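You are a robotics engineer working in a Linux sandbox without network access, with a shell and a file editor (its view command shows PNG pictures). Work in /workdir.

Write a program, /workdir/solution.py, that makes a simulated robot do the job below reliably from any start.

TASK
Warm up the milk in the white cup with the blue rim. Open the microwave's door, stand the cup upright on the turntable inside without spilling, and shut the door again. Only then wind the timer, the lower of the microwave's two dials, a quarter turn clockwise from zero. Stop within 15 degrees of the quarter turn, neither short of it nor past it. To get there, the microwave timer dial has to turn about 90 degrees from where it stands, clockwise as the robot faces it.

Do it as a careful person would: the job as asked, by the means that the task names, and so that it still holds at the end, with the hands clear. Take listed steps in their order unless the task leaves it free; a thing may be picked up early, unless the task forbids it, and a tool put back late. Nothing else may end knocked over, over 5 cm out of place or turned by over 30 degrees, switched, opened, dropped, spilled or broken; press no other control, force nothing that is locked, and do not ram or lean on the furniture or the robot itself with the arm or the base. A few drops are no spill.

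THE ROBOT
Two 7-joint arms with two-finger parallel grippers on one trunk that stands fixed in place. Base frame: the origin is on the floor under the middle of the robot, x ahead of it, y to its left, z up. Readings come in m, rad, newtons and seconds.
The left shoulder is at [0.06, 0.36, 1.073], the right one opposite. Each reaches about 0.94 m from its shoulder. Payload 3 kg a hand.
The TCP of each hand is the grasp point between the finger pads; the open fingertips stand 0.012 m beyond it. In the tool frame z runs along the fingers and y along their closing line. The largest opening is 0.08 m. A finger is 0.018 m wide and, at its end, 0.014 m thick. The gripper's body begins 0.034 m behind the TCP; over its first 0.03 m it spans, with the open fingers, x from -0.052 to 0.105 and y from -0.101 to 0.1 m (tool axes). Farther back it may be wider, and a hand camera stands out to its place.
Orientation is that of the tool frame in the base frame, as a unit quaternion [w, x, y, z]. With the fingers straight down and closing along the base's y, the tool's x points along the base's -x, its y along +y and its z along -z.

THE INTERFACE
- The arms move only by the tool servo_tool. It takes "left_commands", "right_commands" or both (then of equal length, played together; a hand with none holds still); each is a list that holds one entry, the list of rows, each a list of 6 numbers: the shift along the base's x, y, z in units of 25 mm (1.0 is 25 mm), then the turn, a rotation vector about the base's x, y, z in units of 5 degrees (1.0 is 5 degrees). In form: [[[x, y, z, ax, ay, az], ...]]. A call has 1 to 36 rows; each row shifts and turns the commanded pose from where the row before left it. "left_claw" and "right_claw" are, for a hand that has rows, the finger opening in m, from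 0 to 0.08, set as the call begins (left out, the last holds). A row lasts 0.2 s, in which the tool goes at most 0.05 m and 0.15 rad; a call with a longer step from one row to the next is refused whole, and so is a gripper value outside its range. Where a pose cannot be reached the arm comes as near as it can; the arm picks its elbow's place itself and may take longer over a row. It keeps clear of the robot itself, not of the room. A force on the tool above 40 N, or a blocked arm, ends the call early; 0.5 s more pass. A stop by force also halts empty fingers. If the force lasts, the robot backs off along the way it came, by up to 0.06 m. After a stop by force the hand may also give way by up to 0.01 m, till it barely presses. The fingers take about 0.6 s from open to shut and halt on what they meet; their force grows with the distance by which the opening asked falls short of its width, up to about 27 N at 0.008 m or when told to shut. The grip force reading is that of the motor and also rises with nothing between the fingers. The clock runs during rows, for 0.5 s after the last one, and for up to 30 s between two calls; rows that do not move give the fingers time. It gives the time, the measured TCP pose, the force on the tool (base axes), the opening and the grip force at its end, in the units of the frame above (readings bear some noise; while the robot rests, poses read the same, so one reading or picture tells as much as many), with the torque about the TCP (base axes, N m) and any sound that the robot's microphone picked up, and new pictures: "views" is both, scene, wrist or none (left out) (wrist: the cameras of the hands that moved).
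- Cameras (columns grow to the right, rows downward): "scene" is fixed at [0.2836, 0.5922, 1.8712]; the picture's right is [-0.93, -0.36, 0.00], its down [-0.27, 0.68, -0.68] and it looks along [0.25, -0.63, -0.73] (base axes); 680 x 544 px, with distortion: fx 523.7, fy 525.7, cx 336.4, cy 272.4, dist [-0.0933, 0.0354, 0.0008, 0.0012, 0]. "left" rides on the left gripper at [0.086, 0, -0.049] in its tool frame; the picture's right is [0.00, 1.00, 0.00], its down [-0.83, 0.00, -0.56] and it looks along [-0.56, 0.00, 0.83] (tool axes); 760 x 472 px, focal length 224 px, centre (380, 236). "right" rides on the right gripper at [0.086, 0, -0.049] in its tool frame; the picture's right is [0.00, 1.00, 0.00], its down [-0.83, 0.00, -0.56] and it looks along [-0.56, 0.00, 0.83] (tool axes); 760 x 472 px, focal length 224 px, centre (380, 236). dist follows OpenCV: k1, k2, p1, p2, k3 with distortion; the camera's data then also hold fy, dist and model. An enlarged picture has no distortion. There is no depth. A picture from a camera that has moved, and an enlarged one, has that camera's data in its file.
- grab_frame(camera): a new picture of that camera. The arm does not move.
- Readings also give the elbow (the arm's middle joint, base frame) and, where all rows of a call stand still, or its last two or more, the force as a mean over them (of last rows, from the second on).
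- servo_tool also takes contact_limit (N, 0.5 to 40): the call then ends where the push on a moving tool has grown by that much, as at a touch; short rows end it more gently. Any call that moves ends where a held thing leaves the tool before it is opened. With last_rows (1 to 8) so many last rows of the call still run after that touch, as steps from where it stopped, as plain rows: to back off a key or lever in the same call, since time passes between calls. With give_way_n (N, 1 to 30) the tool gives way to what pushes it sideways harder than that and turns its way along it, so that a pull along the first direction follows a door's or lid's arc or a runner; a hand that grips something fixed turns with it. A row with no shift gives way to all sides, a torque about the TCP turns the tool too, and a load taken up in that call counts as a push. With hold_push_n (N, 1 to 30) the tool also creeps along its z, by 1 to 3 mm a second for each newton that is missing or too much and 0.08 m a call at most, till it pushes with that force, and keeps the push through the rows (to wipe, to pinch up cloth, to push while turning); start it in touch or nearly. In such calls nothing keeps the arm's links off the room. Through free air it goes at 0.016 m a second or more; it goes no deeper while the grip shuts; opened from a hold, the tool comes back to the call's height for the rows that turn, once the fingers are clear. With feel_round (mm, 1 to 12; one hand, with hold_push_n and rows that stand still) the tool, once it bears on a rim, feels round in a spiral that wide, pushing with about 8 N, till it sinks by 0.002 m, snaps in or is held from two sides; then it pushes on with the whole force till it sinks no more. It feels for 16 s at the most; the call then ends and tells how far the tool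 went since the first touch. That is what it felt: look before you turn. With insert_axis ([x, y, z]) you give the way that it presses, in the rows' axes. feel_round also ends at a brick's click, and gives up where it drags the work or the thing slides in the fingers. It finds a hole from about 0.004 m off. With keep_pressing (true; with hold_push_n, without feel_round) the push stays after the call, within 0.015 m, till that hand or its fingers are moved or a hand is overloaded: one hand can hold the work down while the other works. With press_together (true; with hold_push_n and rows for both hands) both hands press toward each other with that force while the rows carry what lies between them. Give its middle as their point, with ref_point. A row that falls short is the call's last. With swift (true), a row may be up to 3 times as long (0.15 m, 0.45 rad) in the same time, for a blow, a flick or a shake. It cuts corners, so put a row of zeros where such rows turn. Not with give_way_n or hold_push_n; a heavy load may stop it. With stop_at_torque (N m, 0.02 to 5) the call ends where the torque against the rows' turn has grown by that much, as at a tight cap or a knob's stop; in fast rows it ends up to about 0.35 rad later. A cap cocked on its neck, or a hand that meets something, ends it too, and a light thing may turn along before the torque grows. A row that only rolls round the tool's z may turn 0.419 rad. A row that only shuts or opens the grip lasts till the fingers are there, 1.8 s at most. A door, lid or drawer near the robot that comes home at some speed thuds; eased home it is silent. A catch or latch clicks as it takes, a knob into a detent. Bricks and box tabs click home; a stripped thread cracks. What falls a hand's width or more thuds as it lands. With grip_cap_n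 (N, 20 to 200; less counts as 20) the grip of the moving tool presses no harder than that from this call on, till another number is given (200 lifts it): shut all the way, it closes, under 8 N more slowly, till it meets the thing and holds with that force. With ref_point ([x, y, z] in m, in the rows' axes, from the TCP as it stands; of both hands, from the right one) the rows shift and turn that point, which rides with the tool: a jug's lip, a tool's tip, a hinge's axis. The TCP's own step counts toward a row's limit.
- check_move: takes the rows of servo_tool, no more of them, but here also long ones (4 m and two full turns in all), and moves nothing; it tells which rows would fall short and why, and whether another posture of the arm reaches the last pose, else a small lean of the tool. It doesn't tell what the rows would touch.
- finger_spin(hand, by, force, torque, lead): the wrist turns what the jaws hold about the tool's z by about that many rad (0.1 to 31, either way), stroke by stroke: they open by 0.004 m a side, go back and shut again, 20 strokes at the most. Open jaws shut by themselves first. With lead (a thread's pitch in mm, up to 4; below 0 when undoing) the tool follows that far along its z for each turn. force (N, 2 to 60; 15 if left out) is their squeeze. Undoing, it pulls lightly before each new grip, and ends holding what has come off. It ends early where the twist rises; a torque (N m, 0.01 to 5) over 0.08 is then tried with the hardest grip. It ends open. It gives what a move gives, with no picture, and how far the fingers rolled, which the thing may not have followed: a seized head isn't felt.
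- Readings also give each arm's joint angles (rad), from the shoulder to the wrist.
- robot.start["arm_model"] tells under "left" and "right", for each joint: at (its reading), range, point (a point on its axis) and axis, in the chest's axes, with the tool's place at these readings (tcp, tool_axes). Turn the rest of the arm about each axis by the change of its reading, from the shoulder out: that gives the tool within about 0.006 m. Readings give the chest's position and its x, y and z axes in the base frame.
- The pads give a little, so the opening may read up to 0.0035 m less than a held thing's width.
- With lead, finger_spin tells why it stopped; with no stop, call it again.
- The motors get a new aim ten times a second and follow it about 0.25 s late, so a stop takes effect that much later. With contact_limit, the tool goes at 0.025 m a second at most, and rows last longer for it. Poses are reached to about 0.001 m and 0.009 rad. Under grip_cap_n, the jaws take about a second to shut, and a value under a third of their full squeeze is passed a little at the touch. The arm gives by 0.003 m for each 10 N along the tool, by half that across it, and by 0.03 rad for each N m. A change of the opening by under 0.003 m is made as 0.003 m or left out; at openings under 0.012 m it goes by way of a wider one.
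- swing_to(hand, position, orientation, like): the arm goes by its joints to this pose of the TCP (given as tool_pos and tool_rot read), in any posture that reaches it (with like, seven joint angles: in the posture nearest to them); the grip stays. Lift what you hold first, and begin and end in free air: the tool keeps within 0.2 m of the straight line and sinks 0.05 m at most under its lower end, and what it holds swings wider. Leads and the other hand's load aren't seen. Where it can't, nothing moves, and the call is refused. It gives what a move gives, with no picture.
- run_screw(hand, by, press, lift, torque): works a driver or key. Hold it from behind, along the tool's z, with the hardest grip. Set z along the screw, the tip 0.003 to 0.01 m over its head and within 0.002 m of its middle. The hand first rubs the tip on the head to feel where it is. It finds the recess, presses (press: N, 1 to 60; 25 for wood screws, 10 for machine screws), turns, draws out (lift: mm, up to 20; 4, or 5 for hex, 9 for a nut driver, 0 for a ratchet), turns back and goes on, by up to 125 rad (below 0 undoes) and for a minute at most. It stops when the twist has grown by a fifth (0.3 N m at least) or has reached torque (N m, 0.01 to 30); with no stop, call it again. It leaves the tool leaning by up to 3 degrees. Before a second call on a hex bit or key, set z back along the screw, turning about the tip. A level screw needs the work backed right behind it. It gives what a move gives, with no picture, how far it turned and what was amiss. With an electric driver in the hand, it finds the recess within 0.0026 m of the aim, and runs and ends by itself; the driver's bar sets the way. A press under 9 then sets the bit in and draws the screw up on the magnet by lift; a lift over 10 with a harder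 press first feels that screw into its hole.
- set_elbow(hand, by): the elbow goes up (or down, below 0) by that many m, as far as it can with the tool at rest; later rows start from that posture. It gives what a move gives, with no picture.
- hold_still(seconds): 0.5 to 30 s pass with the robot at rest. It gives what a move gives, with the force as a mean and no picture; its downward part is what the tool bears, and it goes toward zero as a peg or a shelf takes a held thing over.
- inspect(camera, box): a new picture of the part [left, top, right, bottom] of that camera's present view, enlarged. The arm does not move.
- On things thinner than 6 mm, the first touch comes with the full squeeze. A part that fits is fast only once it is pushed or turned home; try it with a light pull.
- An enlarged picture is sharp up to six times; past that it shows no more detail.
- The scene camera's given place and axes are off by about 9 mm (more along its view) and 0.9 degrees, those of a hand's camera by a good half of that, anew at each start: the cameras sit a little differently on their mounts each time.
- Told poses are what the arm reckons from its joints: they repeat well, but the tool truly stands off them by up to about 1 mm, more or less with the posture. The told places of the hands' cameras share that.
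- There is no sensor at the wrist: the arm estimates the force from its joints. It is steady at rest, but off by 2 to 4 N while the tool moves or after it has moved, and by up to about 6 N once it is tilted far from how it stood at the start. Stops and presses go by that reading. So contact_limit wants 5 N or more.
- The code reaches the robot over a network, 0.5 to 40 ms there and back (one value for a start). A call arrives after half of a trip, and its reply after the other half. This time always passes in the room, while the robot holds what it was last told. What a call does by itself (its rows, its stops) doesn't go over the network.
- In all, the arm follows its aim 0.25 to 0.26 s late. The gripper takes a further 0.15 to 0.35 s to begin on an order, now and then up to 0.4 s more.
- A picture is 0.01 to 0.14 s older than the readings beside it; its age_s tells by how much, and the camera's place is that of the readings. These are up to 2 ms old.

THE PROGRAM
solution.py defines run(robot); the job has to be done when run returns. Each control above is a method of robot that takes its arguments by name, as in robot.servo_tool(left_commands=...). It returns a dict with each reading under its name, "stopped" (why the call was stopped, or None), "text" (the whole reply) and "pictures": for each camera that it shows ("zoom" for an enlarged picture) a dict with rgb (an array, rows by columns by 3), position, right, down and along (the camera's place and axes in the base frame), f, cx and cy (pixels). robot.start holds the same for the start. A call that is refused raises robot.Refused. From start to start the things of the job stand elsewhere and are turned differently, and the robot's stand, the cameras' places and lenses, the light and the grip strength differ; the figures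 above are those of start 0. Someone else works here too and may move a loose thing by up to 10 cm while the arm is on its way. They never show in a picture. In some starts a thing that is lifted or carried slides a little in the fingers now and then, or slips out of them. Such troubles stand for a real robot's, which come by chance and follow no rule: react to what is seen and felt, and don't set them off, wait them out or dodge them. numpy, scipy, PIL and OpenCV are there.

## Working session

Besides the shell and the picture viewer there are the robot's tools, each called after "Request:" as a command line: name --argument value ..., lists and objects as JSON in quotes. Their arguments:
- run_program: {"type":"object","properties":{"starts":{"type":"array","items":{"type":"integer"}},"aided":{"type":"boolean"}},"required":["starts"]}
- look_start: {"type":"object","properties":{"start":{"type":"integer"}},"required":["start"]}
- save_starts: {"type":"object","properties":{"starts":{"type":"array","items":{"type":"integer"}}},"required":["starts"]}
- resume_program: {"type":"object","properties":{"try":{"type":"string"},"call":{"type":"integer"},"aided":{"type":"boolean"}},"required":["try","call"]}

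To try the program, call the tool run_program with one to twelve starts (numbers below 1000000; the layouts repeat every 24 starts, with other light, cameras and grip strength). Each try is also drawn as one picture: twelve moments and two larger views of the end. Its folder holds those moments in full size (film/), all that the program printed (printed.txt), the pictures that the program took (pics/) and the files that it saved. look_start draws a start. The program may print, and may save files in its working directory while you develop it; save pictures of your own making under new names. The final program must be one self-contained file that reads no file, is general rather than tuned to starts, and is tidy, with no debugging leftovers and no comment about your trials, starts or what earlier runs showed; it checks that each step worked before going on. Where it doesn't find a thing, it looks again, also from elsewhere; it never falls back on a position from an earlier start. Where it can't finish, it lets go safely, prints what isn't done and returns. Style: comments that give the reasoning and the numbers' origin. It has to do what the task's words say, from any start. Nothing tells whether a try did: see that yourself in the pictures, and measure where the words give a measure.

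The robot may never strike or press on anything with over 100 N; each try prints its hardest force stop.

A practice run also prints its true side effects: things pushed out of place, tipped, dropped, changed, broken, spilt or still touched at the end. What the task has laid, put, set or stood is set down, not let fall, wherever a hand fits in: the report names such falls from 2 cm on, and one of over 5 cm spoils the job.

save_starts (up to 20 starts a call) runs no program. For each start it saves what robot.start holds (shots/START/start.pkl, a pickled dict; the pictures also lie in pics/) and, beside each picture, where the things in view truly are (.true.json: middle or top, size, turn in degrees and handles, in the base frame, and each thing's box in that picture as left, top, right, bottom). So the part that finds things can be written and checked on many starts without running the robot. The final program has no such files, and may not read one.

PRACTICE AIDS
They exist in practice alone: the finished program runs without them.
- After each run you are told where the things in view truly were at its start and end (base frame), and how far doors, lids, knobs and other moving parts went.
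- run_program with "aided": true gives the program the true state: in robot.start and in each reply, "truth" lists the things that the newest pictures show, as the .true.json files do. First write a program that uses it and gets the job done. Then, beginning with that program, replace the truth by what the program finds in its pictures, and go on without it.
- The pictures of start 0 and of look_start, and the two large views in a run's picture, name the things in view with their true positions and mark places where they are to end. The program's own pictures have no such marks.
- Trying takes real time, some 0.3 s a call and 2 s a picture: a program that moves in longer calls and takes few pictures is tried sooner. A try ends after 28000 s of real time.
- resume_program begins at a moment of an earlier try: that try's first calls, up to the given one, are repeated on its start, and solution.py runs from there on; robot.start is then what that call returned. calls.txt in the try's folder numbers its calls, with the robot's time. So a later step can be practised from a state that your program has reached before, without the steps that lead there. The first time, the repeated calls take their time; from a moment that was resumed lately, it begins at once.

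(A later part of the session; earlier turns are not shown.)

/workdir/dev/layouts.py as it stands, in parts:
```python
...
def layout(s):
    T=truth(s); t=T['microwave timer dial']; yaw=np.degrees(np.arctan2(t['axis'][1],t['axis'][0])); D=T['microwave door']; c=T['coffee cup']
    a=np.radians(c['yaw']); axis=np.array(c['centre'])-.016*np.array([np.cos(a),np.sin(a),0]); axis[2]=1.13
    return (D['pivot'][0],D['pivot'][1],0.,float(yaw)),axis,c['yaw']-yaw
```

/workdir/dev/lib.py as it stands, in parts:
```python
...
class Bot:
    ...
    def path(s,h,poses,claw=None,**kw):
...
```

```bash
cd /workdir; cat src/10_base.py src/20_shapes.py src/30_arm.py
```

```text
import cv2
import numpy as np
from scipy.optimize import least_squares
from scipy.spatial.transform import Rotation

rad, deg = np.radians, np.degrees
HANDS = ("left", "right")
UP = np.array([0.0, 0.0, 1.0])


class Stuck(Exception):
    """A step cannot be done; the text says why."""


def turn(axis, angle):
    """Rotation matrices about the x, y or z axis, for one angle (rad) or an array of them."""
    i, j = {"x": (1, 2), "y": (2, 0), "z": (0, 1)}[axis]
    m = np.broadcast_to(np.eye(3), np.shape(angle) + (3, 3)).copy()
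    m[..., i, i] = m[..., j, j] = np.cos(angle)
    m[..., j, i] = np.sin(angle)
    m[..., i, j] = -np.sin(angle)
    return m


def apply(m, v):
    return (m @ np.asarray(v, float)[..., None])[..., 0]


def inverse(m):
    return np.swapaxes(m, -1, -2)


def rotvec(m):
    return Rotation.from_matrix(m.reshape(-1, 3, 3)).as_rotvec().reshape(m.shape[:-1])


def matrix(v):
    return Rotation.from_rotvec(np.reshape(v, (-1, 3))).as_matrix().reshape(np.shape(v) + (3,))


def wrap(degrees):
    return (degrees + 180.0) % 360.0 - 180.0


def grid(*axes):
    """All combinations of the given values, one a row."""
    return np.stack(np.meshgrid(*axes, indexing="ij"), -1).reshape(-1, len(axes)).astype(float)


def aim(yaw, pitch, roll=0.0):
    """Tool orientation, in degrees: fingers along yaw, tipped down by pitch, closing level.
    Roll 0 has the camera on top of the hand, roll 180 under it."""
    level = np.array([[0.0, 0.0, 1.0], [0.0, -1.0, 0.0], [1.0, 0.0, 0.0]])
    return turn("z", rad(yaw)) @ turn("y", rad(pitch)) @ level @ turn("z", rad(roll))


def line(p0, r0, p1, r1, n):
    """n poses that lead evenly from one pose to another, the first one left out."""
    t = np.arange(1, n + 1).reshape((n,) + (1,) * np.ndim(p0)) / n
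    return p0 + t * (p1 - p0), matrix(t * rotvec(r1 @ inverse(r0))) @ r0


def through(poses, steps):
    """A path through several poses, with steps[i] poses on the i-th leg."""
    legs = [(poses[0][0][None], poses[0][1][None])]
    legs += [line(*a, *b, n) for a, b, n in zip(poses, poses[1:], steps)]
    return np.concatenate([p for p, _ in legs]), np.concatenate([r for _, r in legs])


# ---------------------------------------------------------------------------------------------
# The things' own measures (m), triangulated from enlarged hand-camera pictures.
# Oven frame: the origin is on the floor under the door's hinge; x leads into the microwave,
# y to the left as one faces it, z up. The shut door's outer face is the plane x = 0.
# ---------------------------------------------------------------------------------------------
ROOF_Z = 1.130
BAR = np.array([-0.038, -0.317])          # the door's upright handle bar
BAR_WIDTH, BAR_TOP = 0.012, 1.086
TIMER = np.array([0.0, -0.402, 0.957])    # the lower dial's axis where it leaves the panel
DIAL_WIDTH = 0.038
PLATE = np.array([0.180, -0.181, 0.912])  # middle of the turntable's top
PLATE_RADIUS = 0.135
CUP_RADIUS, CUP_HEIGHT = 0.034, 0.060
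# The middle line of the cup's handle, as (distance from the cup's axis, height); it is 8 mm thick.
HANDLE = np.array([(0.035, 0.0495), (0.043, 0.0502), (0.051, 0.0493), (0.058, 0.0452), (0.061, 0.038),
                   (0.0595, 0.031), (0.055, 0.0255), (0.048, 0.0205), (0.041, 0.0175), (0.035, 0.016)])
HANDLE_RADIUS = 0.004

# Obstacles as boxes: x from, to, y from, to, z from, to.
FIXED = np.array([
    (0.028, 0.37, -0.456, 0.000, 1.100, ROOF_Z),   # roof
    (0.028, 0.37, -0.456, 0.000, 0.865, 0.900),    # cavity floor
    (0.028, 0.37, -0.031, 0.000, 0.865, ROOF_Z),   # left wall
    (0.028, 0.37, -0.456, -0.331, 0.865, ROOF_Z),  # right wall and works
    (0.000, 0.03, -0.456, -0.345, 0.865, ROOF_Z),  # control panel
    (0.325, 0.37, -0.456, 0.000, 0.865, ROOF_Z),   # back wall
    (0.045, 0.32, -0.316, -0.046, 0.865, 0.912),   # turntable
    (-0.036, 0.0, -0.426, -0.378, 1.030, 1.078),   # power dial
    (-0.150, 0.50, -1.450, 0.070, 0.000, 0.866),   # the dresser's lower part
    (0.194, 0.50, -1.450, 0.045, 1.213, 2.300),    # spice drawers
    (0.203, 0.50, -1.450, 0.060, 1.196, 2.300),    # their shelf
    (0.088, 0.50, -1.450, 0.070, 1.395, 2.300),    # cupboard
    (0.050, 0.10, -1.450, 0.070, 1.440, 1.560),    # its knobs
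    (0.200, 0.50, 0.030, 0.070, 0.865, 1.400),     # the dresser's side
    (0.050, 0.50, -0.950, -0.460, 0.865, 0.940),   # things that lie on the counter
    (-0.080, 0.50, -1.450, -0.950, 0.865, 1.400),  # tall things at its far end
    (0.000, 0.60, 0.300, 1.500, 0.000, 1.020),     # rack beside the dresser
    (0.400, 0.60, -2.000, 2.000, 0.000, 2.300),    # wall
    (0.167, 0.20, -1.450, -0.017, 1.324, 1.346),   # upper row of drawer knobs
] + [(0.167, 0.20, y - 0.010, y + 0.010, 1.228, 1.250) for y in -0.027 - 0.122 * np.arange(5)])
TIMER_BOX = np.array([(-0.034, 0.0, -0.421, -0.383, 0.938, 0.976)])
DOOR_BOX = np.array([(0.0, 0.028, -0.344, 0.0, 0.876, 1.127)])
BAR_BOX = np.array([(-0.044, 0.0, -0.323, -0.311, 0.916, BAR_TOP)])

# The hand in its tool frame, as boxes: the figures of the robot's description, completed from
# pictures that one hand took of the other.
HAND_BOXES = np.array([
    (-0.019, 0.019, -0.101, 0.101, -0.110, -0.034),   # body
    (-0.052, -0.019, -0.016, 0.016, -0.080, -0.044),  # block opposite the camera
    (0.019, 0.080, -0.006, 0.006, -0.098, -0.064),    # the camera's stalk
])
CAMERA_CORNERS = np.array([(x, y, z) for y in (-0.013, 0, 0.013) for x, z in (
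    (0.091, -0.049), (0.100, -0.058), (0.108, -0.067), (0.090, -0.083), (0.074, -0.064))])
CAMERA_AT = np.array([0.086, 0.0, -0.049])
CAMERA_LOOKS = np.array([-0.563, 0.0, 0.826])
FULL_OPEN = 0.08


def finger_boxes(gap):
    """Both fingers at this opening: a 14 mm tip on a root that stands 12 mm farther out."""
    y = gap / 2
    return np.array([box for s in (1, -1) for box in (
        (-0.009, 0.009, *sorted((s * y, s * (y + 0.015))), -0.010, 0.012),
        (-0.010, 0.010, *sorted((s * (y + 0.004), s * (y + 0.026))), -0.034, -0.010))])


def box_distance(points, boxes):
    """Distance from each point to the nearest box; inside a box it is negative."""
    points = points.astype(np.float32)
    x, y, z = (np.ascontiguousarray(points[..., k]) for k in range(3))
    best = np.full(x.shape, 9.0, np.float32)
    for x0, x1, y0, y1, z0, z1 in boxes.astype(np.float32):
        a, b, c = np.maximum(x0 - x, x - x1), np.maximum(y0 - y, y - y1), np.maximum(z0 - z, z - z1)
        inside = np.minimum(np.maximum(np.maximum(a, b), c), 0)
        outside = np.sqrt(np.maximum(a, 0) ** 2 + np.maximum(b, 0) ** 2 + np.maximum(c, 0) ** 2)
        np.minimum(best, inside + outside, out=best)
    return best


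def skin(boxes, spacing=0.02):
    """Points on the boxes' faces; the spacing is that of the smallest obstacle, a drawer knob."""
    out = []
    for box in boxes.reshape(-1, 3, 2):
        g = grid(*(np.linspace(a, b, int(np.ceil((b - a) / spacing - 0.1)) + 1) for a, b in box))
        out.append(g[(np.isclose(g, box[:, 0]) | np.isclose(g, box[:, 1])).any(1)])
    return np.concatenate(out)


def hand_skin(gap):
    return np.concatenate([skin(HAND_BOXES), skin(finger_boxes(gap)), CAMERA_CORNERS])


def ring(radius, z, n):
    a = np.arange(n) * 2 * np.pi / n
    return np.stack([radius * np.cos(a), radius * np.sin(a), np.full(n, z)], 1)


def handle_line(heading):
    """The middle line of the cup's handle from the cup's foot, for headings in degrees."""
    flat = np.insert(HANDLE, 1, 0.0, axis=1)
    return flat @ inverse(turn("z", rad(heading)))


class Oven:
    """Where the microwave stands in the base frame, and how far its door is open (degrees)."""

    def __init__(self, x, y, z, yaw):
        self.origin, self.yaw, self.door = np.array([x, y, z]), yaw, 0.0
        self.axes = turn("z", rad(yaw))

    def to_base(self, points):
        return points @ self.axes.T + self.origin

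    def to_oven(self, points):
        return (points - self.origin) @ self.axes

    def pose(self, p, r):
        """A pose of the oven frame, in the base frame."""
        return self.to_base(p), self.axes @ r


def door_axes(angle):
    """The door swings clockwise as seen from above."""
    return turn("z", -rad(angle))


def room_distance(points, door, bar=True, timer=True):
    """Distance to the furniture from sets of points (..., n, 3) of the oven frame. The bar and
    the timer are left out for fingers that are meant to touch them."""
    fixed = np.concatenate([FIXED, TIMER_BOX]) if timer else FIXED
    leaf = np.concatenate([DOOR_BOX, BAR_BOX]) if bar else DOOR_BOX
    return np.minimum(box_distance(points, fixed), box_distance(points @ door_axes(door), leaf))


def cup_distance(points, foot):
    """Distance to an upright cylinder that holds the cup with its handle turned any way."""
    d = points - foot
    out = np.linalg.norm(d[..., :2], axis=-1) - (HANDLE[:, 0].max() + HANDLE_RADIUS)
    over = np.abs(d[..., 2] - CUP_HEIGHT / 2) - CUP_HEIGHT / 2
    return np.hypot(np.maximum(out, 0), np.maximum(over, 0))


# ---------------------------------------------------------------------------------------------
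# The arms. The robot keeps clear of itself but not of the room, so every motion is tried on
# this model first.
# ---------------------------------------------------------------------------------------------
# From each joint to the next with all readings zero, as robot.start["arm_model"] gives it.
# The joints turn about z and y by turns; the left arm is the right one's mirror image.
LINKS = np.array([(0, 0, 0), (0, 0, 0), (0, 0, 0.316), (0.0825, 0, 0), (-0.0825, 0, 0.384),
                  (0, 0, 0), (-0.088, 0, 0), (0, 0, 0.207)])
# Balls (x, y, z, radius) that cover each link of the right arm in its joint's frame; the last
# set is in the tool frame.
BALLS = [
    [(0, 0, -0.28, 0.10), (0, 0, -0.19, 0.07), (0, -0.02, -0.10, 0.065), (0, -0.07, 0, 0.065)],
    [(0, 0.07, 0, 0.065), (0, 0.03, 0.075, 0.065), (0, 0, 0.14, 0.06), (0, 0, 0.195, 0.06)],
    [(0, 0, -0.07, 0.06), (0.04, 0.03, -0.035, 0.06), (0.0825, 0.055, 0, 0.062)],
    [(0, -0.055, 0, 0.062), (-0.04, -0.03, 0.035, 0.06), (-0.0825, 0, 0.075, 0.06),
     (-0.0825, 0, 0.12, 0.058)],
    [(0, 0, -0.22, 0.058), (0, 0.03, -0.185, 0.055), (0, 0.06, -0.145, 0.046), (0, 0.08, -0.105, 0.042),
     (0, 0.085, -0.07, 0.042), (0, 0.085, -0.035, 0.044), (0, 0.082, 0, 0.052), (0, 0.045, 0, 0.05)],
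    [(0, -0.005, 0, 0.052), (-0.045, -0.005, -0.005, 0.055), (-0.088, 0, -0.042, 0.049),
     (-0.088, 0, -0.01, 0.047), (-0.088, 0, 0.018, 0.046)],
    [(0, 0, -0.165, 0.046), (0, 0, -0.145, 0.046), (0, 0, -0.125, 0.046), (0, -0.05, -0.128, 0.03),
     (0, -0.072, -0.124, 0.024), (0, 0.06, -0.122, 0.014), (0, 0.09, -0.12, 0.016)],
]
# A rough cover of the open hand, for moves through free air.
HAND_BALLS = ([(0, y, z, 0.031) for y in np.linspace(-0.082, 0.082, 6) for z in (-0.052, -0.09)]
              + [(0.09, 0, -0.066, 0.023), (0.05, 0, -0.08, 0.02), (-0.036, 0, -0.062, 0.028)]
              + [(0, y, z, 0.018) for y in (-0.052, 0, 0.052) for z in (0.0, -0.022)])
# The robot's own plinth and the post between its arms, in the base frame.
STAND = np.array([(-0.20, 0.20, -0.52, 0.52, 0.0, 0.745), (-0.20, 0.02, -0.06, 0.06, 0.0, 1.50)])


class Arm:
    def __init__(self, side, start):
        model = start["arm_model"][side]
        self.side = side
        self.mirror = np.sign(model["axis"][0][2])
        self.shoulder = np.add(start["chest position"], model["point"][0])
        self.low, self.high = np.array(model["range"]).T
        flip = np.array([1, self.mirror, 1, 1])
        self.balls = [np.array(b, float) * flip for b in BALLS]
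        self.hand_balls = np.array(HAND_BALLS)

    def frames(self, q):
        """Places (..., 8, 3) and axes (..., 8, 3, 3) of the seven joints and the tool."""
        p, r = np.broadcast_to(self.shoulder, q.shape[:-1] + (3,)), np.eye(3)
        places, axes = [], []
        for i, link in enumerate(LINKS):
            p = p + r @ link
            if i < 7:
                r = r @ (turn("y", q[..., i]) if i % 2 else turn("z", self.mirror * q[..., i]))
            places.append(p)
            axes.append(r)
        return np.stack(places, -2), np.stack(axes, -3)

    def tool(self, q):
        places, axes = self.frames(q)
        return places[..., 7, :], axes[..., 7, :, :]

    def solve(self, q, p, r, rounds):
        """Joint angles for a tool pose by least-motion steps from q, and the error left (m;
        0.3 m of lever for a turn). The robot's own servo moves its elbow in this way too."""
        for k in range(rounds + 1):
            places, axes = self.frames(q)
            error = np.concatenate([p - places[..., 7, :],
                                    0.3 * rotvec(r @ inverse(axes[..., 7, :, :]))], -1)
            if k == rounds:
                return q, np.linalg.norm(error, axis=-1)
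            spin = np.stack([axes[..., i, :, 1] if i % 2 else self.mirror * axes[..., i, :, 2]
                             for i in range(7)], -2)
            jt = np.concatenate([np.cross(spin, places[..., 7:, :] - places[..., :7, :]), 0.3 * spin], -1)
            dq = apply(jt, np.linalg.solve(inverse(jt) @ jt + 2e-4 * np.eye(6), error[..., None])[..., 0])
            dq *= np.minimum(1, 0.4 / (np.abs(dq).max(-1, keepdims=True) + 1e-9))
            q = np.clip(q + dq, self.low, self.high)

    def slack(self, q):
        """How far (rad) the nearest joint is from the end of its range."""
        return np.minimum(q - self.low, self.high - q).min(-1)

    def postures(self, p, r, each, rng):
        """Ways to reach the poses (n, ...), from random beginnings: pose numbers and joints."""
        index = np.repeat(np.arange(len(p)), each)
        q = rng.uniform(self.low, self.high, (len(index), 7))
        q[:, :4] = rng.uniform((-1.6, -1.0, -1.6, 0.8), (1.6, 1.5, 1.6, 2.8), (len(index), 4))
        q, error = self.solve(q, p[index], r[index], 22)
        good = (error < 5e-4) & (self.slack(q) > 0.05)
        return index[good], q[good]

    def cover(self, q, hand=False):
        """Middles (..., n, 3) and radii of the balls round the arm."""
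        places, axes = self.frames(q)
        sets = list(zip((0, 1, 2, 3, 4, 5, 7), self.balls)) + ([(7, self.hand_balls)] if hand else [])
        middles = [places[..., i, None, :] + b[:, :3] @ inverse(axes[..., i, :, :]) for i, b in sets]
        return np.concatenate(middles, -2), np.concatenate([b[:, 3] for _, b in sets])


def ball_gap(a, ra, b, rb):
    """The least gap between two sets of balls."""
    square = (a ** 2).sum(-1)[..., :, None] + (b ** 2).sum(-1)[..., None, :] - 2 * a @ inverse(b)
    return (np.sqrt(np.maximum(square, 0)) - ra[:, None] - rb).min((-1, -2))
```

```bash
cd /workdir; cat src/40_plan.py; cat dev/t2.py; cat dev/lib.py
```

```text
# ---------------------------------------------------------------------------------------------
# Planning. Each step has a family of tool paths (oven frame); all are tried from many postures
# of both arms and the best is taken. "Room" is the tightest clearance on the way, in units of
# what is comfortable: 1 is ample, and under LEAST_ROOM a path is not used.
# ---------------------------------------------------------------------------------------------
HAND_ROOM = 0.008    # m: the hand's shape and the microwave's place are known to about 2 mm
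ARM_ROOM = 0.022     # m: the balls are good to 5 mm and the elbow strays by 0.04 rad
SELF_ROOM = 0.04     # m: to the robot's own parts, where it would turn aside by itself
JOINT_ROOM = 0.2     # rad: at the end of a joint's range the servo jumps to another posture
LEAST_ROOM = 0.3
WIDE_OPEN = 99.0     # degrees: the door's stop is at 100, and an arm may need nearly all of it
BAR_GAP, DIAL_GAP = 0.04, 0.056   # finger openings on the way in

# Ways to hold the bar: pitch, roll, height. A steep hand holds its top end, so that the palm
# stays above it; the wrist is then far from its limits.
BAR_HOLDS = np.array([(55, 180, 1.069), (68, 180, 1.074), (42, 180, 1.068), (22, 180, 1.03), (22, 0, 1.0)])
# Ways to hold the cup: pitch, roll, the TCP's height over its foot, and how far the TCP stays
# short of its axis so that the palm clears the rim by 3 mm. Only a flat hand with the camera on
# top fits into the 0.188 m over the turntable, and then the cup's handle has to point away.
CARRY_HOLDS = np.array([(18, 0, 0.046, 0.0065), (26, 0, 0.043, 0.008), (12, 0, 0.050, 0.0055)])
# To turn the cup or fetch it from under the drawers, it may also be held from higher up, or by
# the 6 mm of wall above its handle, which suits any heading but is the least firm.
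STEEP_HOLDS = np.array([(52, 180, 0.053, 0.0), (65, 180, 0.053, 0.0), (45, 0, 0.053, 0.003)])
RIM_HOLDS = np.array([(20, 0, 0.062, 0.004), (5, 0, 0.065, 0.004)])
CARRY_LIFT = 0.008   # m over the turntable; the camera then has about as much under the ceiling
FRONT_X = -0.06      # here the cup and its handle pass the roof's edge with 20 mm to spare
STAGE_X = 0.085      # here the cup's foot is 30 mm inside that edge and far from the drawers


def cup_pose(foot, yaw, hold):
    """The tool pose that holds a cup with this foot."""
    pitch, roll, height, short = np.moveaxis(hold, -1, 0)
    offset = np.stack([-short * np.cos(rad(yaw)), -short * np.sin(rad(yaw)), height], -1)
    return foot + offset, aim(yaw, pitch, roll)


def before_cup(p, r, yaw, hold):
    """Where a grasp begins and ends: 8 cm off, clear of the handle, with the cup in full view.
    A flat hand comes in level, which keeps it under the drawers; a steep one along its fingers."""
    slope = rad(np.where(hold[..., 0] > 40, 40.0, 5.0))
    way = np.stack([np.cos(slope) * np.cos(rad(yaw)), np.cos(slope) * np.sin(rad(yaw)), -np.sin(slope)], -1)
    return p - 0.08 * way, r


def roof_lift(foot):
    """Under the spice shelf there are only 6 mm over the cup's rim."""
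    return 0.003 if foot[0] + CUP_RADIUS > 0.19 else 0.006


def bar_pose(angle, slant, hold):
    """The tool pose at the bar; slant is the hand's yaw from square to the door."""
    pitch, roll, height = np.moveaxis(hold, -1, 0)
    at = np.stack(np.broadcast_arrays(BAR[0] + 0.001, BAR[1], height), -1)
    return apply(door_axes(angle), at), aim(slant - angle, pitch, roll)


def dial_pose(roll, pitch):
    """The pads lie on the outer 13 mm of the dial's drum, and the palm passes the bar by 9 mm."""
    return TIMER + np.zeros(np.shape(roll) + (3,)) - (0.019, 0, 0), turn("x", rad(roll)) @ aim(0 * roll, pitch)


def backed(pose, by):
    p, r = pose
    return p - by * r[..., 2], r


class Plan:
    """The chosen arm, the posture in which it begins, and the step's own figures."""

    def __init__(self, arm, q, worth, **figures):
        self.arm, self.q, self.worth = arm, q, worth
        self.__dict__.update(figures)


def best(plans):
    return max((plan for plan in plans if plan is not None), key=lambda plan: plan.worth, default=None)


class Planner:
    def __init__(self, start):
        self.arms = [Arm(side, start) for side in HANDS]
        self.rng = np.random.default_rng(0)
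        self.oven = None
        self.cup = None      # its foot in the oven frame, while it stands on the roof
        self.entries = {}

    def other(self, arm):
        return self.arms[arm is self.arms[0]]

    def parked(self, arm):
        """Folded over its own base and turned outward, away from the work and the other arm."""
        return np.array([-1.1, -0.75, 0.0, 2.2, 0.0, 1.7, -0.3])

    def body_room(self, arm, q, door, other_q=None, hand=False):
        """Room of the arm in postures q. With hand, the hand and the cup on the roof count too."""
        middles, radii = arm.cover(q, hand=True)
        links = len(radii) - len(HAND_BALLS)
        n = len(radii) if hand else links
        room = arm.slack(q) / JOINT_ROOM
        if self.oven is not None:
            local = self.oven.to_oven(middles[..., :n, :])
            gap = room_distance(local, door)
            if hand and self.cup is not None:
                gap = np.minimum(gap, cup_distance(local, self.cup))
            room = np.minimum(room, (gap - radii[:n]).min(-1) / ARM_ROOM)
        other = self.other(arm)
        base, forearm = len(BALLS[0]), sum(map(len, BALLS[:4])) + 3
        gap = np.minimum.reduce([
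            ball_gap(middles, radii, *other.cover(self.parked(other) if other_q is None else other_q, hand=True)),
            ball_gap(middles[..., forearm:, :], radii[forearm:], middles[..., :base + 3, :], radii[:base + 3]),
            (box_distance(middles[..., base:, :], STAND) - radii[base:]).min(-1)])
        return np.minimum(room, gap / SELF_ROOM)

    def hand_room(self, path, door, gap, **spare):
        """Room of the hand alone, on paths (steps, n, ...)."""
        points = hand_skin(gap)
        doors = np.broadcast_to(door, len(path[0]))
        return np.min([room_distance(p[:, None] + points @ inverse(r), d, **spare).min(-1)
                       for p, r, d in zip(*path, doors)], 0) / HAND_ROOM

    def follow(self, arm, q, path, door, room):
        """Lead postures q (n, 7) along paths as the servo would: the last postures, and the room."""
        q, room = q.copy(), np.array(room, float)
        doors = np.broadcast_to(door, len(path[0]))
        for p, r, d in zip(*self.oven.pose(*path), doors):
            live = np.flatnonzero(room > LEAST_ROOM)
            if not len(live):
                break
            new, error = arm.solve(q[live], p[live], r[live], 3)
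            # Joints that race between neighbouring poses mark a singular posture.
            calm = np.where(error < 1e-3, (0.6 - np.abs(new - q[live]).max(-1)) / 0.25, 0)
            room[live] = np.minimum.reduce([room[live], calm, self.body_room(arm, new, d)])
            q[live] = new
        return q, room

    def trials(self, arm, path, door, room, each):
        """Follow each usable path from several postures: path numbers, first and last postures, room."""
        usable = np.flatnonzero(room > LEAST_ROOM)
        index, first = arm.postures(*self.oven.pose(path[0][0, usable], path[1][0, usable]), each, self.rng)
        index = usable[index]
        last, room = self.follow(arm, first, (path[0][:, index], path[1][:, index]), door, room[index])
        keep = room > LEAST_ROOM
        return index[keep], first[keep], last[keep], room[keep]

    def choose(self, arm, q, room, cost, **figures):
        """The best trial. Room beyond the ample counts a little, and so does a plain posture."""
        if not len(q):
            return None
        worth = np.minimum(room, 1) + 0.1 * np.minimum(room, 2) - cost - 0.02 * np.abs(q[:, :3]).sum(1)
        k = worth.argmax()
        return Plan(arm, q[k], worth[k], room=room[k], **{name: v[k] for name, v in figures.items()})

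    def door(self, begin, end):
        """Swing the door by its bar. The bar is round, so the hand need not turn as far as the door."""
        g = grid(range(len(BAR_HOLDS)), (-15, 0, 15, 30), (0, 20, 40))
        hold, shut, wide = BAR_HOLDS[g[:, 0].astype(int)], g[:, 1], g[:, 1] + g[:, 2]
        angles = np.linspace(begin, end, 18)
        arc = bar_pose(angles[:, None], shut + (wide - shut) * angles[:, None] / WIDE_OPEN, hold)
        first, last = (arc[0][0], arc[1][0]), (arc[0][-1], arc[1][-1])
        way_in, way_out = through([backed(first, 0.08), first], [2]), line(*last, *backed(last, 0.08), 2)
        path = tuple(np.concatenate([way_in[k], arc[k], way_out[k]]) for k in (0, 1))
        doors = np.r_[[begin] * 3, angles, [end] * 2]
        room = self.hand_room(tuple(a[::2] for a in path), doors[::2], BAR_GAP)
        cost = 0.006 * g[:, 2] + 0.002 * np.abs(shut) + 0.01 * g[:, 0]
        plans = []
        for arm in self.arms:
            i, q, _, left = self.trials(arm, path, doors, room, 10)
            plans.append(self.choose(arm, q, left, cost[i], hold=hold[i], shut=shut[i], wide=wide[i]))
        return best(plans)

    def dial(self, by):
        """Turn the timer by its drum. The hand is 0.2 m wide and the dial only 0.09 m over the
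        counter, so the hand cannot roll past 45 degrees either way."""
        g = grid((0, 8), np.arange(-40, 41, 10))
        pitch, begin = g[:, 0], g[:, 1] - by / 2
        arc = dial_pose(begin + np.linspace(0, by, 8)[:, None], pitch)
        first, last = (arc[0][0], arc[1][0]), (arc[0][-1], arc[1][-1])
        way_in, way_out = through([off_dial(first), first], [3]), line(*last, *off_dial(last), 3)
        path = tuple(np.concatenate([way_in[k], arc[k], way_out[k]]) for k in (0, 1))
        room = self.hand_room(path, 0.0, DIAL_GAP, timer=False) * 1.6   # the fingertips are meant to come near
        plans = []
        for arm in self.arms:
            i, q, _, left = self.trials(arm, path, 0.0, room, 30)
            plans.append(self.choose(arm, q, left, 0.005 * np.abs(g[i, 1]) + 0.005 * pitch[i],
                                     pitch=pitch[i], begin=begin[i]))
        return best(plans)

    def ways_in(self, arm):
        """Ways from over the roof's edge to the turntable. They are found from the turntable
        outward, as it is tightest there; the servo's path is the same in both directions."""
        key = arm.side, round(self.oven.door)
        if key in self.entries:
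            return self.entries[key]
        found = []
        for offs in ((0.0, 0.025, 0.045), (0.065, 0.08)):     # how far the cup stands from the middle
            g = grid(range(len(CARRY_HOLDS)), offs, (-30, 0, 30), np.arange(-30, 31, 10), (-20, 0, 20), (-0.04, 0.0))
            g = g[(g[:, 1] > 0) | (g[:, 2] == 0)]
            hold, off, side, yaw = CARRY_HOLDS[g[:, 0].astype(int)], g[:, 1], rad(g[:, 2]), g[:, 3]
            spot = PLATE + off[:, None] * np.stack([-np.cos(side), np.sin(side), 0 * side], 1)
            gate = spot * (0, 1, 1) + np.stack([FRONT_X + 0 * off, g[:, 5], 0 * off], 1)
            gate_yaw = yaw + g[:, 4]
            inside = cup_pose(spot + CARRY_LIFT * UP, yaw, hold)
            low = cup_pose(gate + CARRY_LIFT * UP, gate_yaw, hold)
            high = cup_pose(gate * (1, 1, 0) + (ROOF_Z + 0.015) * UP, gate_yaw, hold)
            path = through([inside, low, high], [7, 6])
            room = self.hand_room(tuple(a[:9:2] for a in path), self.oven.door, FULL_OPEN) * 1.2
            i, _, q, left = self.trials(arm, path, self.oven.door, room, 5)
            cost = 5 * off[i] + 0.02 * g[i, 0] + 0.002 * np.abs(g[i, 4])
            found.append((q, left, cost, hold[i], spot[i], yaw[i], gate[i], gate_yaw[i]))
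            if (left > 1).sum() > 100:
                break
        found = [np.concatenate(column) for column in zip(*found)]
        # Keep the best of each kind of posture, so that some of them also suit the cup's place.
        order = np.argsort(found[2] - np.minimum(found[1], 1.1))
        kind = np.c_[np.round(found[0] / 0.35), found[3][:, 0]][order]
        order = order[np.sort(np.unique(kind, axis=0, return_index=True)[1])][:120]
        self.entries[key] = [column[order] for column in found]
        return self.entries[key]

    def grasp_room(self, foot, heading, yaw, hold):
        """Room of the hand as it comes to the cup: to the furniture, and to the cup's handle,
        whose heading is known to about 6 degrees."""
        p, r = cup_pose(foot, yaw, hold)
        lifted = p + roof_lift(foot) * UP, r
        path = through([before_cup(p, r, yaw, hold), (p, r), lifted], [4, 1])
        room = self.hand_room(tuple(a[::2] for a in through([before_cup(p, r, yaw, hold), (p, r), lifted], [2, 2])),
                              self.oven.door, FULL_OPEN)
        handle = (foot + handle_line(heading + np.array([-6.0, 0.0, 6.0]))).reshape(-1, 3)
        local = (handle - path[0][..., None, :]) @ path[1]
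        palm = box_distance(local, HAND_BOXES).min((0, 2))
        fingers = box_distance(local, np.concatenate([finger_boxes(FULL_OPEN), finger_boxes(2 * CUP_RADIUS)]))
        over_handle = hold[:, 2] > 0.064
        gap = np.minimum(palm, np.where(over_handle, 1.0, fingers.min((0, 2)))) - HANDLE_RADIUS
        return np.minimum(room, 0.3 + gap / 0.003)

    def carry(self, foot, heading):
        """Take the cup from the roof straight into the microwave."""
        g = grid(range(len(CARRY_HOLDS)), np.arange(-60, 61, 7.5))
        holds, yaws = CARRY_HOLDS[g[:, 0].astype(int)], g[:, 1]
        rooms = self.grasp_room(foot, heading, yaws, holds)
        plans = []
        for arm in self.arms:
            q, room, cost, hold, spot, spot_yaw, gate, gate_yaw = self.ways_in(arm)
            i, j = np.nonzero((hold[:, None] == holds).all(-1) & (rooms > LEAST_ROOM))
            if not len(i):
                continue
            way = roof_way(foot, yaws[j], hold[i], gate[i], gate_yaw[i])
            path = through([*way[::-1], before_cup(*way[0], yaws[j], hold[i])], [8, 5, 2, 1, 2])
            first, left = self.follow(arm, q[i], path, self.oven.door, np.minimum(room[i], rooms[j]))
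            keep = left > LEAST_ROOM
            i, j = i[keep], j[keep]
            cost = cost[i] + 0.001 * np.abs(yaws[j]) + 0.001 * np.abs(wrap(heading - yaws[j]))
            plans.append(self.choose(arm, first[keep], left[keep], cost, hold=hold[i], yaw=yaws[j], spot=spot[i],
                                     spot_yaw=spot_yaw[i], gate=gate[i], gate_yaw=gate_yaw[i]))
        return best(plans)

    def stage(self, foot, heading):
        """Stand the cup near the roof's front edge, in reach of the arm that has the best way
        into the microwave, with its handle turned away from that hand as far as can be."""
        ways = [self.ways_in(arm) for arm in self.arms]
        way = best(self.choose(arm, w[0], w[1], w[2], gate=w[6], gate_yaw=w[7]) for arm, w in zip(self.arms, ways))
        if way is None:
            return None
        spot = np.array([STAGE_X, way.gate[1], ROOF_Z])
        kinds = np.concatenate([CARRY_HOLDS[:2], STEEP_HOLDS, RIM_HOLDS])
        weakness = np.array([0, 0, 0.02, 0.02, 0.02, 0.25, 0.6])
        g = grid(range(len(kinds)), np.arange(-70, 71, 10))
        rooms = self.grasp_room(foot, heading, g[:, 1], kinds[g[:, 0].astype(int)])
        ends = np.arange(-70, 71, 20)
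        g, rooms = np.repeat(g, len(ends), 0), np.repeat(rooms, len(ends))
        kind, yaw, end = g[:, 0].astype(int), g[:, 1], np.tile(ends, len(g) // len(ends))
        amiss = np.abs(wrap(heading + end - yaw - way.gate_yaw))
        cost = weakness[kind] + 0.008 * np.maximum(amiss - 30, 0) + 0.001 * amiss
        pick = np.argsort(cost - np.minimum(rooms, 1))[:160]
        hold, yaw, end, cost = kinds[kind[pick]], yaw[pick], end[pick], cost[pick]
        poses = stage_way(foot, yaw, hold, spot, end)
        path = through([before_cup(*poses[0], yaw, hold), *poses, before_cup(*poses[-1], end, hold)], [2, 1, 4, 14, 2])
        room = np.minimum(rooms[pick], self.hand_room(tuple(a[4::3] for a in path), self.oven.door, FULL_OPEN))
        plans = []
        for arm in self.arms:
            i, q, _, left = self.trials(arm, path, self.oven.door, room, 6)
            plans.append(self.choose(arm, q, left, cost[i], hold=hold[i], yaw=yaw[i], spot_yaw=end[i],
                                     spot=np.tile(spot, (len(i), 1))))
        return best(plans)


def off_dial(pose):
    return pose[0] - (0.07, 0, 0), pose[1]


def roof_way(foot, yaw, hold, gate, gate_yaw):
    """Grasp, lift, leave the drawers, leave the roof, and go along its front to over the gate."""
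    out = foot + roof_lift(foot) * UP
    clear = np.array([min(foot[0], STAGE_X + 0.03) - 0.002, foot[1], out[2]])
    front = np.array([FRONT_X, foot[1], ROOF_Z + 0.015])
    return [cup_pose(at, yaw, hold) for at in (foot, out, clear, front)] + [
        cup_pose(gate * (1, 1, 0) + front * UP, gate_yaw, hold)]


def stage_way(foot, yaw, hold, spot, spot_yaw):
    """Grasp, lift, leave the drawers, and go to the spot, all a few millimetres over the roof."""
    lift = roof_lift(foot) * UP
    clear = np.array([min(foot[0], STAGE_X), foot[1], ROOF_Z + 0.005])
    return [cup_pose(at, yaw, hold) for at in (foot, foot + lift, clear)] + [
        cup_pose(spot + 0.005 * UP, spot_yaw, hold)]


import sys,time; sys.path.insert(0,'dev')
import core as C
from core import *; from layouts import *
np.set_printoptions(precision=3,suppress=True,linewidth=200)
def S(p):
    if p is None: return 'NONE'
    return p.arm.side[0].upper()+' w%.2f r%.2f '%(p.worth,p.room)+' '.join('%s=%s'%(k,np.round(v,3)) for k,v in p.__dict__.items() if k in ('hold','shut','wide','pitch','begin','yaw','spot_yaw'))+(' off %.3f'%np.linalg.norm(p.spot-PLATE) if hasattr(p,'gate') else '')
if __name__=='__main__':
  seen=set()
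  for s in map(int,sys.argv[1:]):
    o,cup,hd=layout(s); P=Planner(start(s)); P.oven=Oven(*o); t=time.time(); foot=P.oven.to_oven(cup)
    print('==',s,np.round(o,2),foot[:2],round(wrap(hd)))
    if o not in seen:
        print('  door',S(P.door(0,99))); print('  dial',S(P.dial(45)),'%.1f'%(time.time()-t))
    seen.add(o); P.oven.door=99.
    for k in range(4):
        p=P.carry(foot,hd)
        if p is not None:
            print('  carry',S(p),'%.1f'%(time.time()-t))
            if p.room>.8 or k>0: break
        p=P.stage(foot,hd)
        if p is None: print('  NO STAGE'); break
        hd=wrap(hd+p.spot_yaw-p.yaw); foot=p.spot; print('  stage',S(p),'->',hd)
import numpy as np, cv2, pickle
from scipy.spatial.transform import Rotation as Rot
np.set_printoptions(precision=4,suppress=True,linewidth=160)
rad=np.radians; deg=np.degrees
def quat2R(q): return Rot.from_quat([q[1],q[2],q[3],q[0]]).as_matrix()
def R2quat(R):
    q=Rot.from_matrix(R).as_quat(); return [float(q[3]),float(q[0]),float(q[1]),float(q[2])]
def rv(v): return Rot.from_rotvec(v).as_matrix()
def logR(R): return Rot.from_matrix(R).as_rotvec()
def Rz(a): c,s=np.cos(a),np.sin(a); return np.array([[c,-s,0],[s,c,0],[0,0,1.]])
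def Ry(a): c,s=np.cos(a),np.sin(a); return np.array([[c,0,s],[0,1.,0],[-s,0,c]])
def Rx(a): c,s=np.cos(a),np.sin(a); return np.array([[1.,0,0],[0,c,-s],[0,s,c]])
LIM=np.array([[-2.86234, 2.86234], [-1.72788, 1.72788], [-2.86234, 2.86234], [0.10472, 3.03687], [-2.86234, 2.86234], [-0.57596, 3.12414], [-3.64774, 2.07694]])
SH={'left':np.array([0.06,0.36,1.073]),'right':np.array([0.06,-0.36,1.073])}
OFF=np.array([[0,0,0],[0,0,0],[0,0,.316],[.0825,0,0],[-.0825,0,.384],[0,0,0],[-.088,0,0]])
def fk(h,q):
    s=-1 if h=='left' else 1
    R=np.eye(3); p=SH[h].copy(); P=[];A=[];Rs=[]
    for i in range(7):
        p=p+R@OFF[i]
        if i%2==0: A.append(s*R[:,2]); R=R@Rz(s*q[i])
        else: A.append(R[:,1]); R=R@Ry(q[i])
        P.append(p); Rs.append(R)
    return p+R[:,2]*.207,R,np.array(P),np.array(A),Rs
def ik(h,p,R,q0,it=100):
    q=np.array(q0,float)
    for k in range(it):
        t,Rt,P,A,_=fk(h,q)
        e=np.r_[p-t,0.3*logR(R@Rt.T)]
        if np.linalg.norm(e)<1e-4: return q
        J=np.r_[np.cross(A,t-P).T,0.3*A.T]
        dq=J.T@np.linalg.solve(J@J.T+1e-3*np.eye(6),e)
        dq*=min(1,0.3/np.abs(dq).max())
        q=np.clip(q+dq,LIM[:,0]+.03,LIM[:,1]-.03)
    return None
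def tool(yaw,pitch,roll=0.):
    "fingers along yaw, pitched down by pitch; roll 0 = camera on top (deg)"
    R0=np.array([[0,0,1.],[0,-1,0],[1,0,0]])
    return Rz(rad(yaw))@Ry(rad(pitch))@R0@Rz(rad(roll))
def sols(h,p,R,n=40,seed=0):
    rng=np.random.default_rng(seed); out=[]
    for i in range(n):
        q=ik(h,np.array(p),R,rng.uniform(LIM[:,0],LIM[:,1])*np.array([.5,.5,.5,1,1,1,1]))
        if q is not None: out.append(q)
    return out
class Bot:
    def __init__(s,robot): s.r=robot; s.last=robot.start; s.n=0
    def pose(s,h): return np.array(s.last[h+'_tool_pos']),quat2R(s.last[h+'_tool_rot'])
    def q(s,h): return np.array(s.last[h+'_joint angles'])
    def show(s,h,tag=''):
        l=s.last; print(tag,'t',l['time_s'],h,l[h+'_tool_pos'],'q',l[h+'_joint angles'],'F',l[h+'_ft_force'],'T',l[h+'_wrist_torque'],'gap',l[h+'_finger_gap'],l[h+'_grip_force'],'stop',l['stopped'],l.get('sound'))
    def swing(s,h,p,R,like=None):
        kw={} if like is None else dict(like=[float(x) for x in like])
        s.last=s.r.swing_to(hand=h,position=[float(x) for x in p],orientation=R2quat(R),**kw); s.show(h,'swing'); return s.last
    def path(s,h,poses,claw=None,**kw):
        p0,R0=s.pose(h); rows=[]
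        for p,R in poses:
            rows.append([float(x) for x in np.r_[(p-p0)/.025,deg(logR(R@R0.T))/5]]); p0,R0=p,R
        for i in range(0,len(rows),36):
            a={h+'_commands':[rows[i:i+36]]}
            if claw is not None: a[h+'_claw']=claw
            s.last=s.r.servo_tool(**a,**kw); s.show(h,'servo')
            if s.last['stopped']: break
        return s.last
    def move(s,h,p=None,R=None,claw=None,step=.03,astep=.1,n=1,**kw):
        p0,R0=s.pose(h); p=p0 if p is None else np.array(p,float); R=R0 if R is None else R
        w=logR(R@R0.T); n=max(n,int(np.ceil(max(np.linalg.norm(p-p0)/step,np.linalg.norm(w)/astep))))
        return s.path(h,[(p0+(p-p0)*k/n,rv(w*k/n)@R0) for k in range(1,n+1)],claw,**kw)
    def grip(s,h,w,**kw): return s.move(h,claw=w,n=5,**kw)
    def snap(s,cam,name,box=None):
        r=s.r.grab_frame(camera=cam) if box is None else s.r.inspect(camera=cam,box=box)
        pic=r['pictures'][cam if box is None else 'zoom']
        pickle.dump(dict(pic=pic,truth=r.get('truth'),last={k:v for k,v in s.last.items() if k!='pictures'}),open(name+'.pkl','wb'))
        cv2.imwrite(name+'.png',pic['rgb'][:,:,::-1]); return r
def project(pic,P):
    d=np.asarray(P,float)-pic['position']; z=d@pic['along']
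    x=d@pic['right']/z; y=d@pic['down']/z
    if pic.get('dist') is not None:
        k1,k2,p1,p2,k3=pic['dist']; r2=x*x+y*y; k=1+k1*r2+k2*r2**2+k3*r2**3
        x,y=x*k+2*p1*x*y+p2*(r2+2*x*x),y*k+p1*(r2+2*y*y)+2*p2*x*y
    return np.stack([pic['cx']+pic['f']*x,pic['cy']+pic.get('fy',pic['f'])*y],-1)
def ray(pic,u,v):
    return pic['along']+pic['right']*(u-pic['cx'])/pic['f']+pic['down']*(v-pic['cy'])/pic.get('fy',pic['f'])
def hit(pic,u,v,axis,val):
    d=ray(pic,u,v); return pic['position']+d*(val-pic['position'][axis])/d[axis]
def zoombox(pic,P,half):
    u,v=project(pic,P); w=half*760/472
    u=np.clip(u,w,760-w); v=np.clip(v,half,472-half)
    return [int(u-w),int(v-half),int(u+w),int(v+half)]
```

```bash
cd /workdir; cat dev/layouts.py dev/truth.py dev/mont.py dev/viz.py dev/ov.py dev/ba.py; cat dev/e4.py; python -c "
import sys; sys.path.insert(0,'dev')
from layouts import *
import numpy as np
for s in range(28):
    o,c,h=layout(s); print(s,np.round(o,3),np.round(c,3),round(h))
"
```

```text
import sys; sys.path.insert(0,'/workdir/dev')
from truth import *
import numpy as np
def layout(s):
    T=truth(s); t=T['microwave timer dial']; yaw=np.degrees(np.arctan2(t['axis'][1],t['axis'][0])); D=T['microwave door']; c=T['coffee cup']
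    a=np.radians(c['yaw']); axis=np.array(c['centre'])-.016*np.array([np.cos(a),np.sin(a),0]); axis[2]=1.13
    return (D['pivot'][0],D['pivot'][1],0.,float(yaw)),axis,c['yaw']-yaw
import json, pickle
def truth(s):
    T={}
    for c in ('scene','left','right'):
        for t in json.load(open(f'/workdir/shots/{s}/pics/000_{c}.true.json'))['things']:
            T.setdefault(t['name'],t)
    return T
def start(s): return pickle.load(open(f'/workdir/shots/{s}/start.pkl','rb'))
import sys, cv2, numpy as np
def mont(files, out, cols=3, scale=1.0, labels=None):
    ims=[]
    for i,f in enumerate(files):
        im=cv2.imread(f) if isinstance(f,str) else f.copy()
        im=cv2.resize(im,None,fx=scale,fy=scale,interpolation=cv2.INTER_AREA if scale<1 else cv2.INTER_CUBIC)
        if labels: cv2.putText(im,str(labels[i]),(5,20),0,0.6,(0,255,255),2)
        ims.append(im)
    h=max(i.shape[0] for i in ims); w=max(i.shape[1] for i in ims)
    rows=(len(ims)+cols-1)//cols
    M=np.zeros((rows*h,cols*w,3),np.uint8)
    for i,im in enumerate(ims):
        M[i//cols*h:i//cols*h+im.shape[0], i%cols*w:i%cols*w+im.shape[1]]=im
    cv2.imwrite(out,M)
import cv2, numpy as np
def view(C,O,arms,door,sc=600):
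    "top, side(x-z), front(y-z) views in the oven frame; arms=[(Arm,q)]"
    ims=[]
    for ax,lo,hi in (((1,0),(.6,.4),(-.7,-.9)),((0,2),(-.8,1.75),(.4,.6)),((1,2),(.5,1.75),(-.7,.6))):
        lo,hi=np.array(lo),np.array(hi); sz=(np.abs(hi-lo)*sc).astype(int)
        im=np.full((sz[1],sz[0],3),255,np.uint8)
        f=lambda P:((np.asarray(P)[...,ax]-lo)/(hi-lo)*sz).astype(np.int32)
        def box(b,R,col):
            c=C.grid(b[:2],b[2:4],b[4:])@R.T
            cv2.polylines(im,[cv2.convexHull(np.ascontiguousarray(f(c)))],True,col,1)
        for b in C.FIXED: box(b,np.eye(3),(150,150,150))
        for b in (C.DOOR_BOX[0],C.BAR_BOX[0]): box(b,C.door_axes(door),(0,0,255))
        for A,q in arms:
            m,r=A.cover(q,True); m=O.to_oven(m); d=C.room_distance(m,door)-r
            for a,b,e in zip(f(m),r,d): cv2.circle(im,tuple(map(int,a)),int(b*sc),(0,0,255) if e<.005 else (200,100,0),1)
        ims.append(im)
    H=max(i.shape[0] for i in ims)
    return np.hstack([np.vstack([i,np.full((H-i.shape[0],i.shape[1],3),255,np.uint8)]) for i in ims])
import sys; sys.path.insert(0,'/workdir/dev')
from ba import *
from mont import mont
def load(f,m): return corr(pickle.load(open(f,'rb'))['pic'],m)
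def draw(p,lines,sc=2,crop=None):
    im=cv2.resize(p['rgb'][:,:,::-1],None,fx=sc,fy=sc,interpolation=cv2.INTER_CUBIC)
    for L in lines:
        L=np.array(L,float); 
        L=np.concatenate([np.linspace(a,b,6) for a,b in zip(L[:-1],L[1:])])
        L=L[(L-p['position'])@p['along']>.02]
        if len(L)<2: continue
        uv=project(p,L)*sc-.5
        cv2.polylines(im,[np.round(uv*16).astype(np.int32)],False,(255,0,255),1,cv2.LINE_AA,4)
    if crop: im=im[crop[1]*sc:crop[3]*sc,crop[0]*sc:crop[2]*sc]
    return im
def rectx(x,y0,y1,z0,z1): return [(x,y0,z0),(x,y1,z0),(x,y1,z1),(x,y0,z1),(x,y0,z0)]
def circz(x,y,z,r): return [(x+r*np.cos(a),y+r*np.sin(a),z) for a in np.linspace(0,2*np.pi,40)]
def circx(x,y,z,r): return [(x,y+r*np.cos(a),z+r*np.sin(a)) for a in np.linspace(0,2*np.pi,40)]
import sys; sys.path.insert(0,'/workdir/dev')
from lib import *
from scipy.optimize import least_squares
import glob, itertools
def corr(pic,m):
    "m: rotvec + shift in camera axes"
    C=np.stack([pic['right'],pic['down'],pic['along']],1)
    u,_,vt=np.linalg.svd(C); C=u@vt
    C2=C@rv(m[:3]); q=dict(pic); q['position']=pic['position']+C@m[3:6]
    q['right'],q['down'],q['along']=C2.T
    return q
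def calib(files):
    pics=[pickle.load(open(f,'rb'))['pic'] for f in files]
    sift=cv2.SIFT_create(contrastThreshold=0.01); K=[]
    for p in pics:
        g=cv2.cvtColor(p['rgb'],cv2.COLOR_RGB2GRAY); k,d=sift.detectAndCompute(g,None); K.append((np.array([x.pt for x in k])+.25,d))
    M=[]
    for i,j in itertools.combinations(range(len(pics)),2):
        if np.linalg.norm(pics[i]['position']-pics[j]['position'])<.03: continue
        ms=cv2.BFMatcher().knnMatch(K[i][1],K[j][1],k=2)
        g=[(a.queryIdx,a.trainIdx) for a,b in ms if a.distance<.7*b.distance]
        if not g: continue
        g=np.array(g); a,b=K[i][0][g[:,0]],K[j][0][g[:,1]]
        ok=np.linalg.norm(a-b,axis=1)>3
        M.append((i,j,a[ok],b[ok]))
    def res(m,M):
        P=[corr(p,m) for p in pics]; out=[]
        for i,j,a,b in M:
            ra=np.array([ray(P[i],*x) for x in a+m[6]]).reshape(-1,3); rb=np.array([ray(P[j],*x) for x in b+m[6]]).reshape(-1,3)
            t=P[j]['position']-P[i]['position']; n=np.cross(t,ra); n2=np.cross(t,rb)
            out.append((n*rb).sum(1)/np.sqrt((n*n).sum(1)+(n2*n2).sum(1))*224)
        return out
    m=np.zeros(7)
    for th in (6,2,1):
        M=[(i,j,a[abs(r)<th],b[abs(r)<th]) for (i,j,a,b),r in zip(M,res(m,M))]
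        s=least_squares(lambda m:np.r_[np.concatenate(res(m,M)),m[:3]/.02,m[3:6]/.02,m[6]*100],m,loss='soft_l1',f_scale=.3); m=s.x
        print(len(s.fun),np.std(s.fun),deg(m[:3]),m[3:],np.sqrt(np.diag(np.linalg.inv(s.jac.T@s.jac)))*.3)
    return m
def tri(obs):
    A=np.zeros((3,3)); b=np.zeros(3)
    for p,u,v in obs:
        d=ray(p,u,v); d/=np.linalg.norm(d); Q=np.eye(3)-np.outer(d,d); A+=Q; b+=Q@p['position']
    X=np.linalg.solve(A,b); return X,[float(np.linalg.norm(project(p,X)-[u,v]).round(1)) for p,u,v in obs]
if __name__=='__main__':
    F=[f'runs/003_start0/{n}.pkl' for n in 'a0 a1 a1z a1z2 a2 a2z a3'.split()]+[f'runs/00{r}_start0/c{n}.pkl' for r in (4,5) for n in range(4)]
    m=calib(F); np.save('dev/m_right0.npy',m)
def run(robot):
    b=Bot(robot); h='right'; R=tool(-10,20)
    b.move(h,[.62,.03,1.0],R,claw=0.0)
    b.move(h,[.66,.03,.965],R)
    def probe(p,d,n):
        b.move(h,p,R,step=.015)
        b.move(h,np.array(p)+d,R,n=n,contact_limit=5)
        b.move(h,p,R,step=.015)
    b.move(h,[.70,.03,.945],tool(-10,0)); 
    r=b.snap(h,'p0'); b.snap(h,'p0z',zoombox(r['pictures'][h],np.array([.76,.037,.912]),60))
    R=tool(-10,35)
    probe([.737,.037,.945],[0,0,-.02],20)
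    probe([.75,.037,.945],[0,0,-.02],20)
    probe([.78,.037,.945],[0,0,-.025],25)
    R=tool(-10,20)
    probe([.80,.037,.965],[0,0,.02],20)
    b.move(h,[.62,.03,.965],R,claw=.08)
    b.move(h,[.62,.0,1.22],R)
    ax=np.array([.7778,-.0518,1.13]); R=tool(-50,15); d=Rz(rad(-50))@[1,0,0]
    b.move(h,ax-d*.10+[0,0,.08],R)
    b.snap(h,'g0'); b.snap(h,'pad',[200,300,330,400])
    for hT in (.064,.061):
        b.move(h,ax-d*.004+[0,0,hT],R,step=.01,contact_limit=6)
        b.grip(h,0); b.snap(h,'g1')
        b.move(h,ax-d*.004+[0,0,hT+.005],R,n=4); 
        b.move(h,ax-d*.024+[0,0,hT+.005],R,n=4); r=b.snap('scene','g2'); print([t for t in r['truth'] if 'cup' in t['name']])
        b.move(h,ax-d*.004+[0,0,hT+.005],R,n=4); b.move(h,ax-d*.004+[0,0,hT-.003],R,n=8,contact_limit=5)
        b.grip(h,.08); r=b.snap('scene','g3'); print([t for t in r['truth'] if 'cup' in t['name']])
    b.move(h,ax-d*.10+[0,0,.08],R)
0 [0.692 0.218 0.    0.   ] [ 0.778 -0.052  1.13 ] -172
1 [ 0.618  0.219  0.    45.   ] [0.807 0.192 1.13 ] -139
2 [0.692 0.418 0.    0.   ] [0.816 0.053 1.13 ] 81
3 [ 0.792 -0.082  0.     0.   ] [ 0.911 -0.278  1.13 ] -98
4 [0.692 0.218 0.    0.   ] [ 0.745 -0.181  1.13 ] 113
5 [0.692 0.318 0.    0.   ] [0.797 0.089 1.13 ] -62
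6 [ 0.792 -0.082  0.     0.   ] [ 0.93  -0.299  1.13 ] -1
7 [0.742 0.368 0.    0.   ] [0.899 0.26  1.13 ] 17
8 [0.692 0.318 0.    0.   ] [0.84  0.101 1.13 ] 1
9 [0.692 0.118 0.    0.   ] [ 0.866 -0.31   1.13 ] 79
10 [0.692 0.118 0.    0.   ] [ 0.867 -0.173  1.13 ] 147
11 [0.792 0.518 0.    0.   ] [0.858 0.347 1.13 ] 75
12 [0.692 0.218 0.    0.   ] [0.777 0.03  1.13 ] 142
13 [0.692 0.168 0.    0.   ] [0.772 0.052 1.13 ] 133
14 [0.692 0.218 0.    0.   ] [0.755 0.034 1.13 ] -60
15 [ 0.547  0.361  0.    45.   ] [0.817 0.345 1.13 ] 104
16 [ 0.618  0.361  0.    45.   ] [0.783 0.379 1.13 ] 80
17 [0.742 0.368 0.    0.   ] [ 0.825 -0.069  1.13 ] 98
18 [0.692 0.218 0.    0.   ] [ 0.793 -0.003  1.13 ] -154
19 [0.692 0.168 0.    0.   ] [ 0.807 -0.26   1.13 ] -5
20 [0.742 0.268 0.    0.   ] [ 0.887 -0.095  1.13 ] -118
21 [0.742 0.268 0.    0.   ] [0.837 0.014 1.13 ] 158
22 [0.742 0.168 0.    0.   ] [ 0.797 -0.062  1.13 ] 35
23 [0.692 0.118 0.    0.   ] [ 0.874 -0.191  1.13 ] -87
24 [0.692 0.218 0.    0.   ] [ 0.778 -0.052  1.13 ] -172
25 [ 0.618  0.219  0.    45.   ] [0.807 0.192 1.13 ] -139
26 [0.692 0.418 0.    0.   ] [0.816 0.053 1.13 ] 81
27 [ 0.792 -0.082  0.     0.   ] [ 0.911 -0.278  1.13 ] -98
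```

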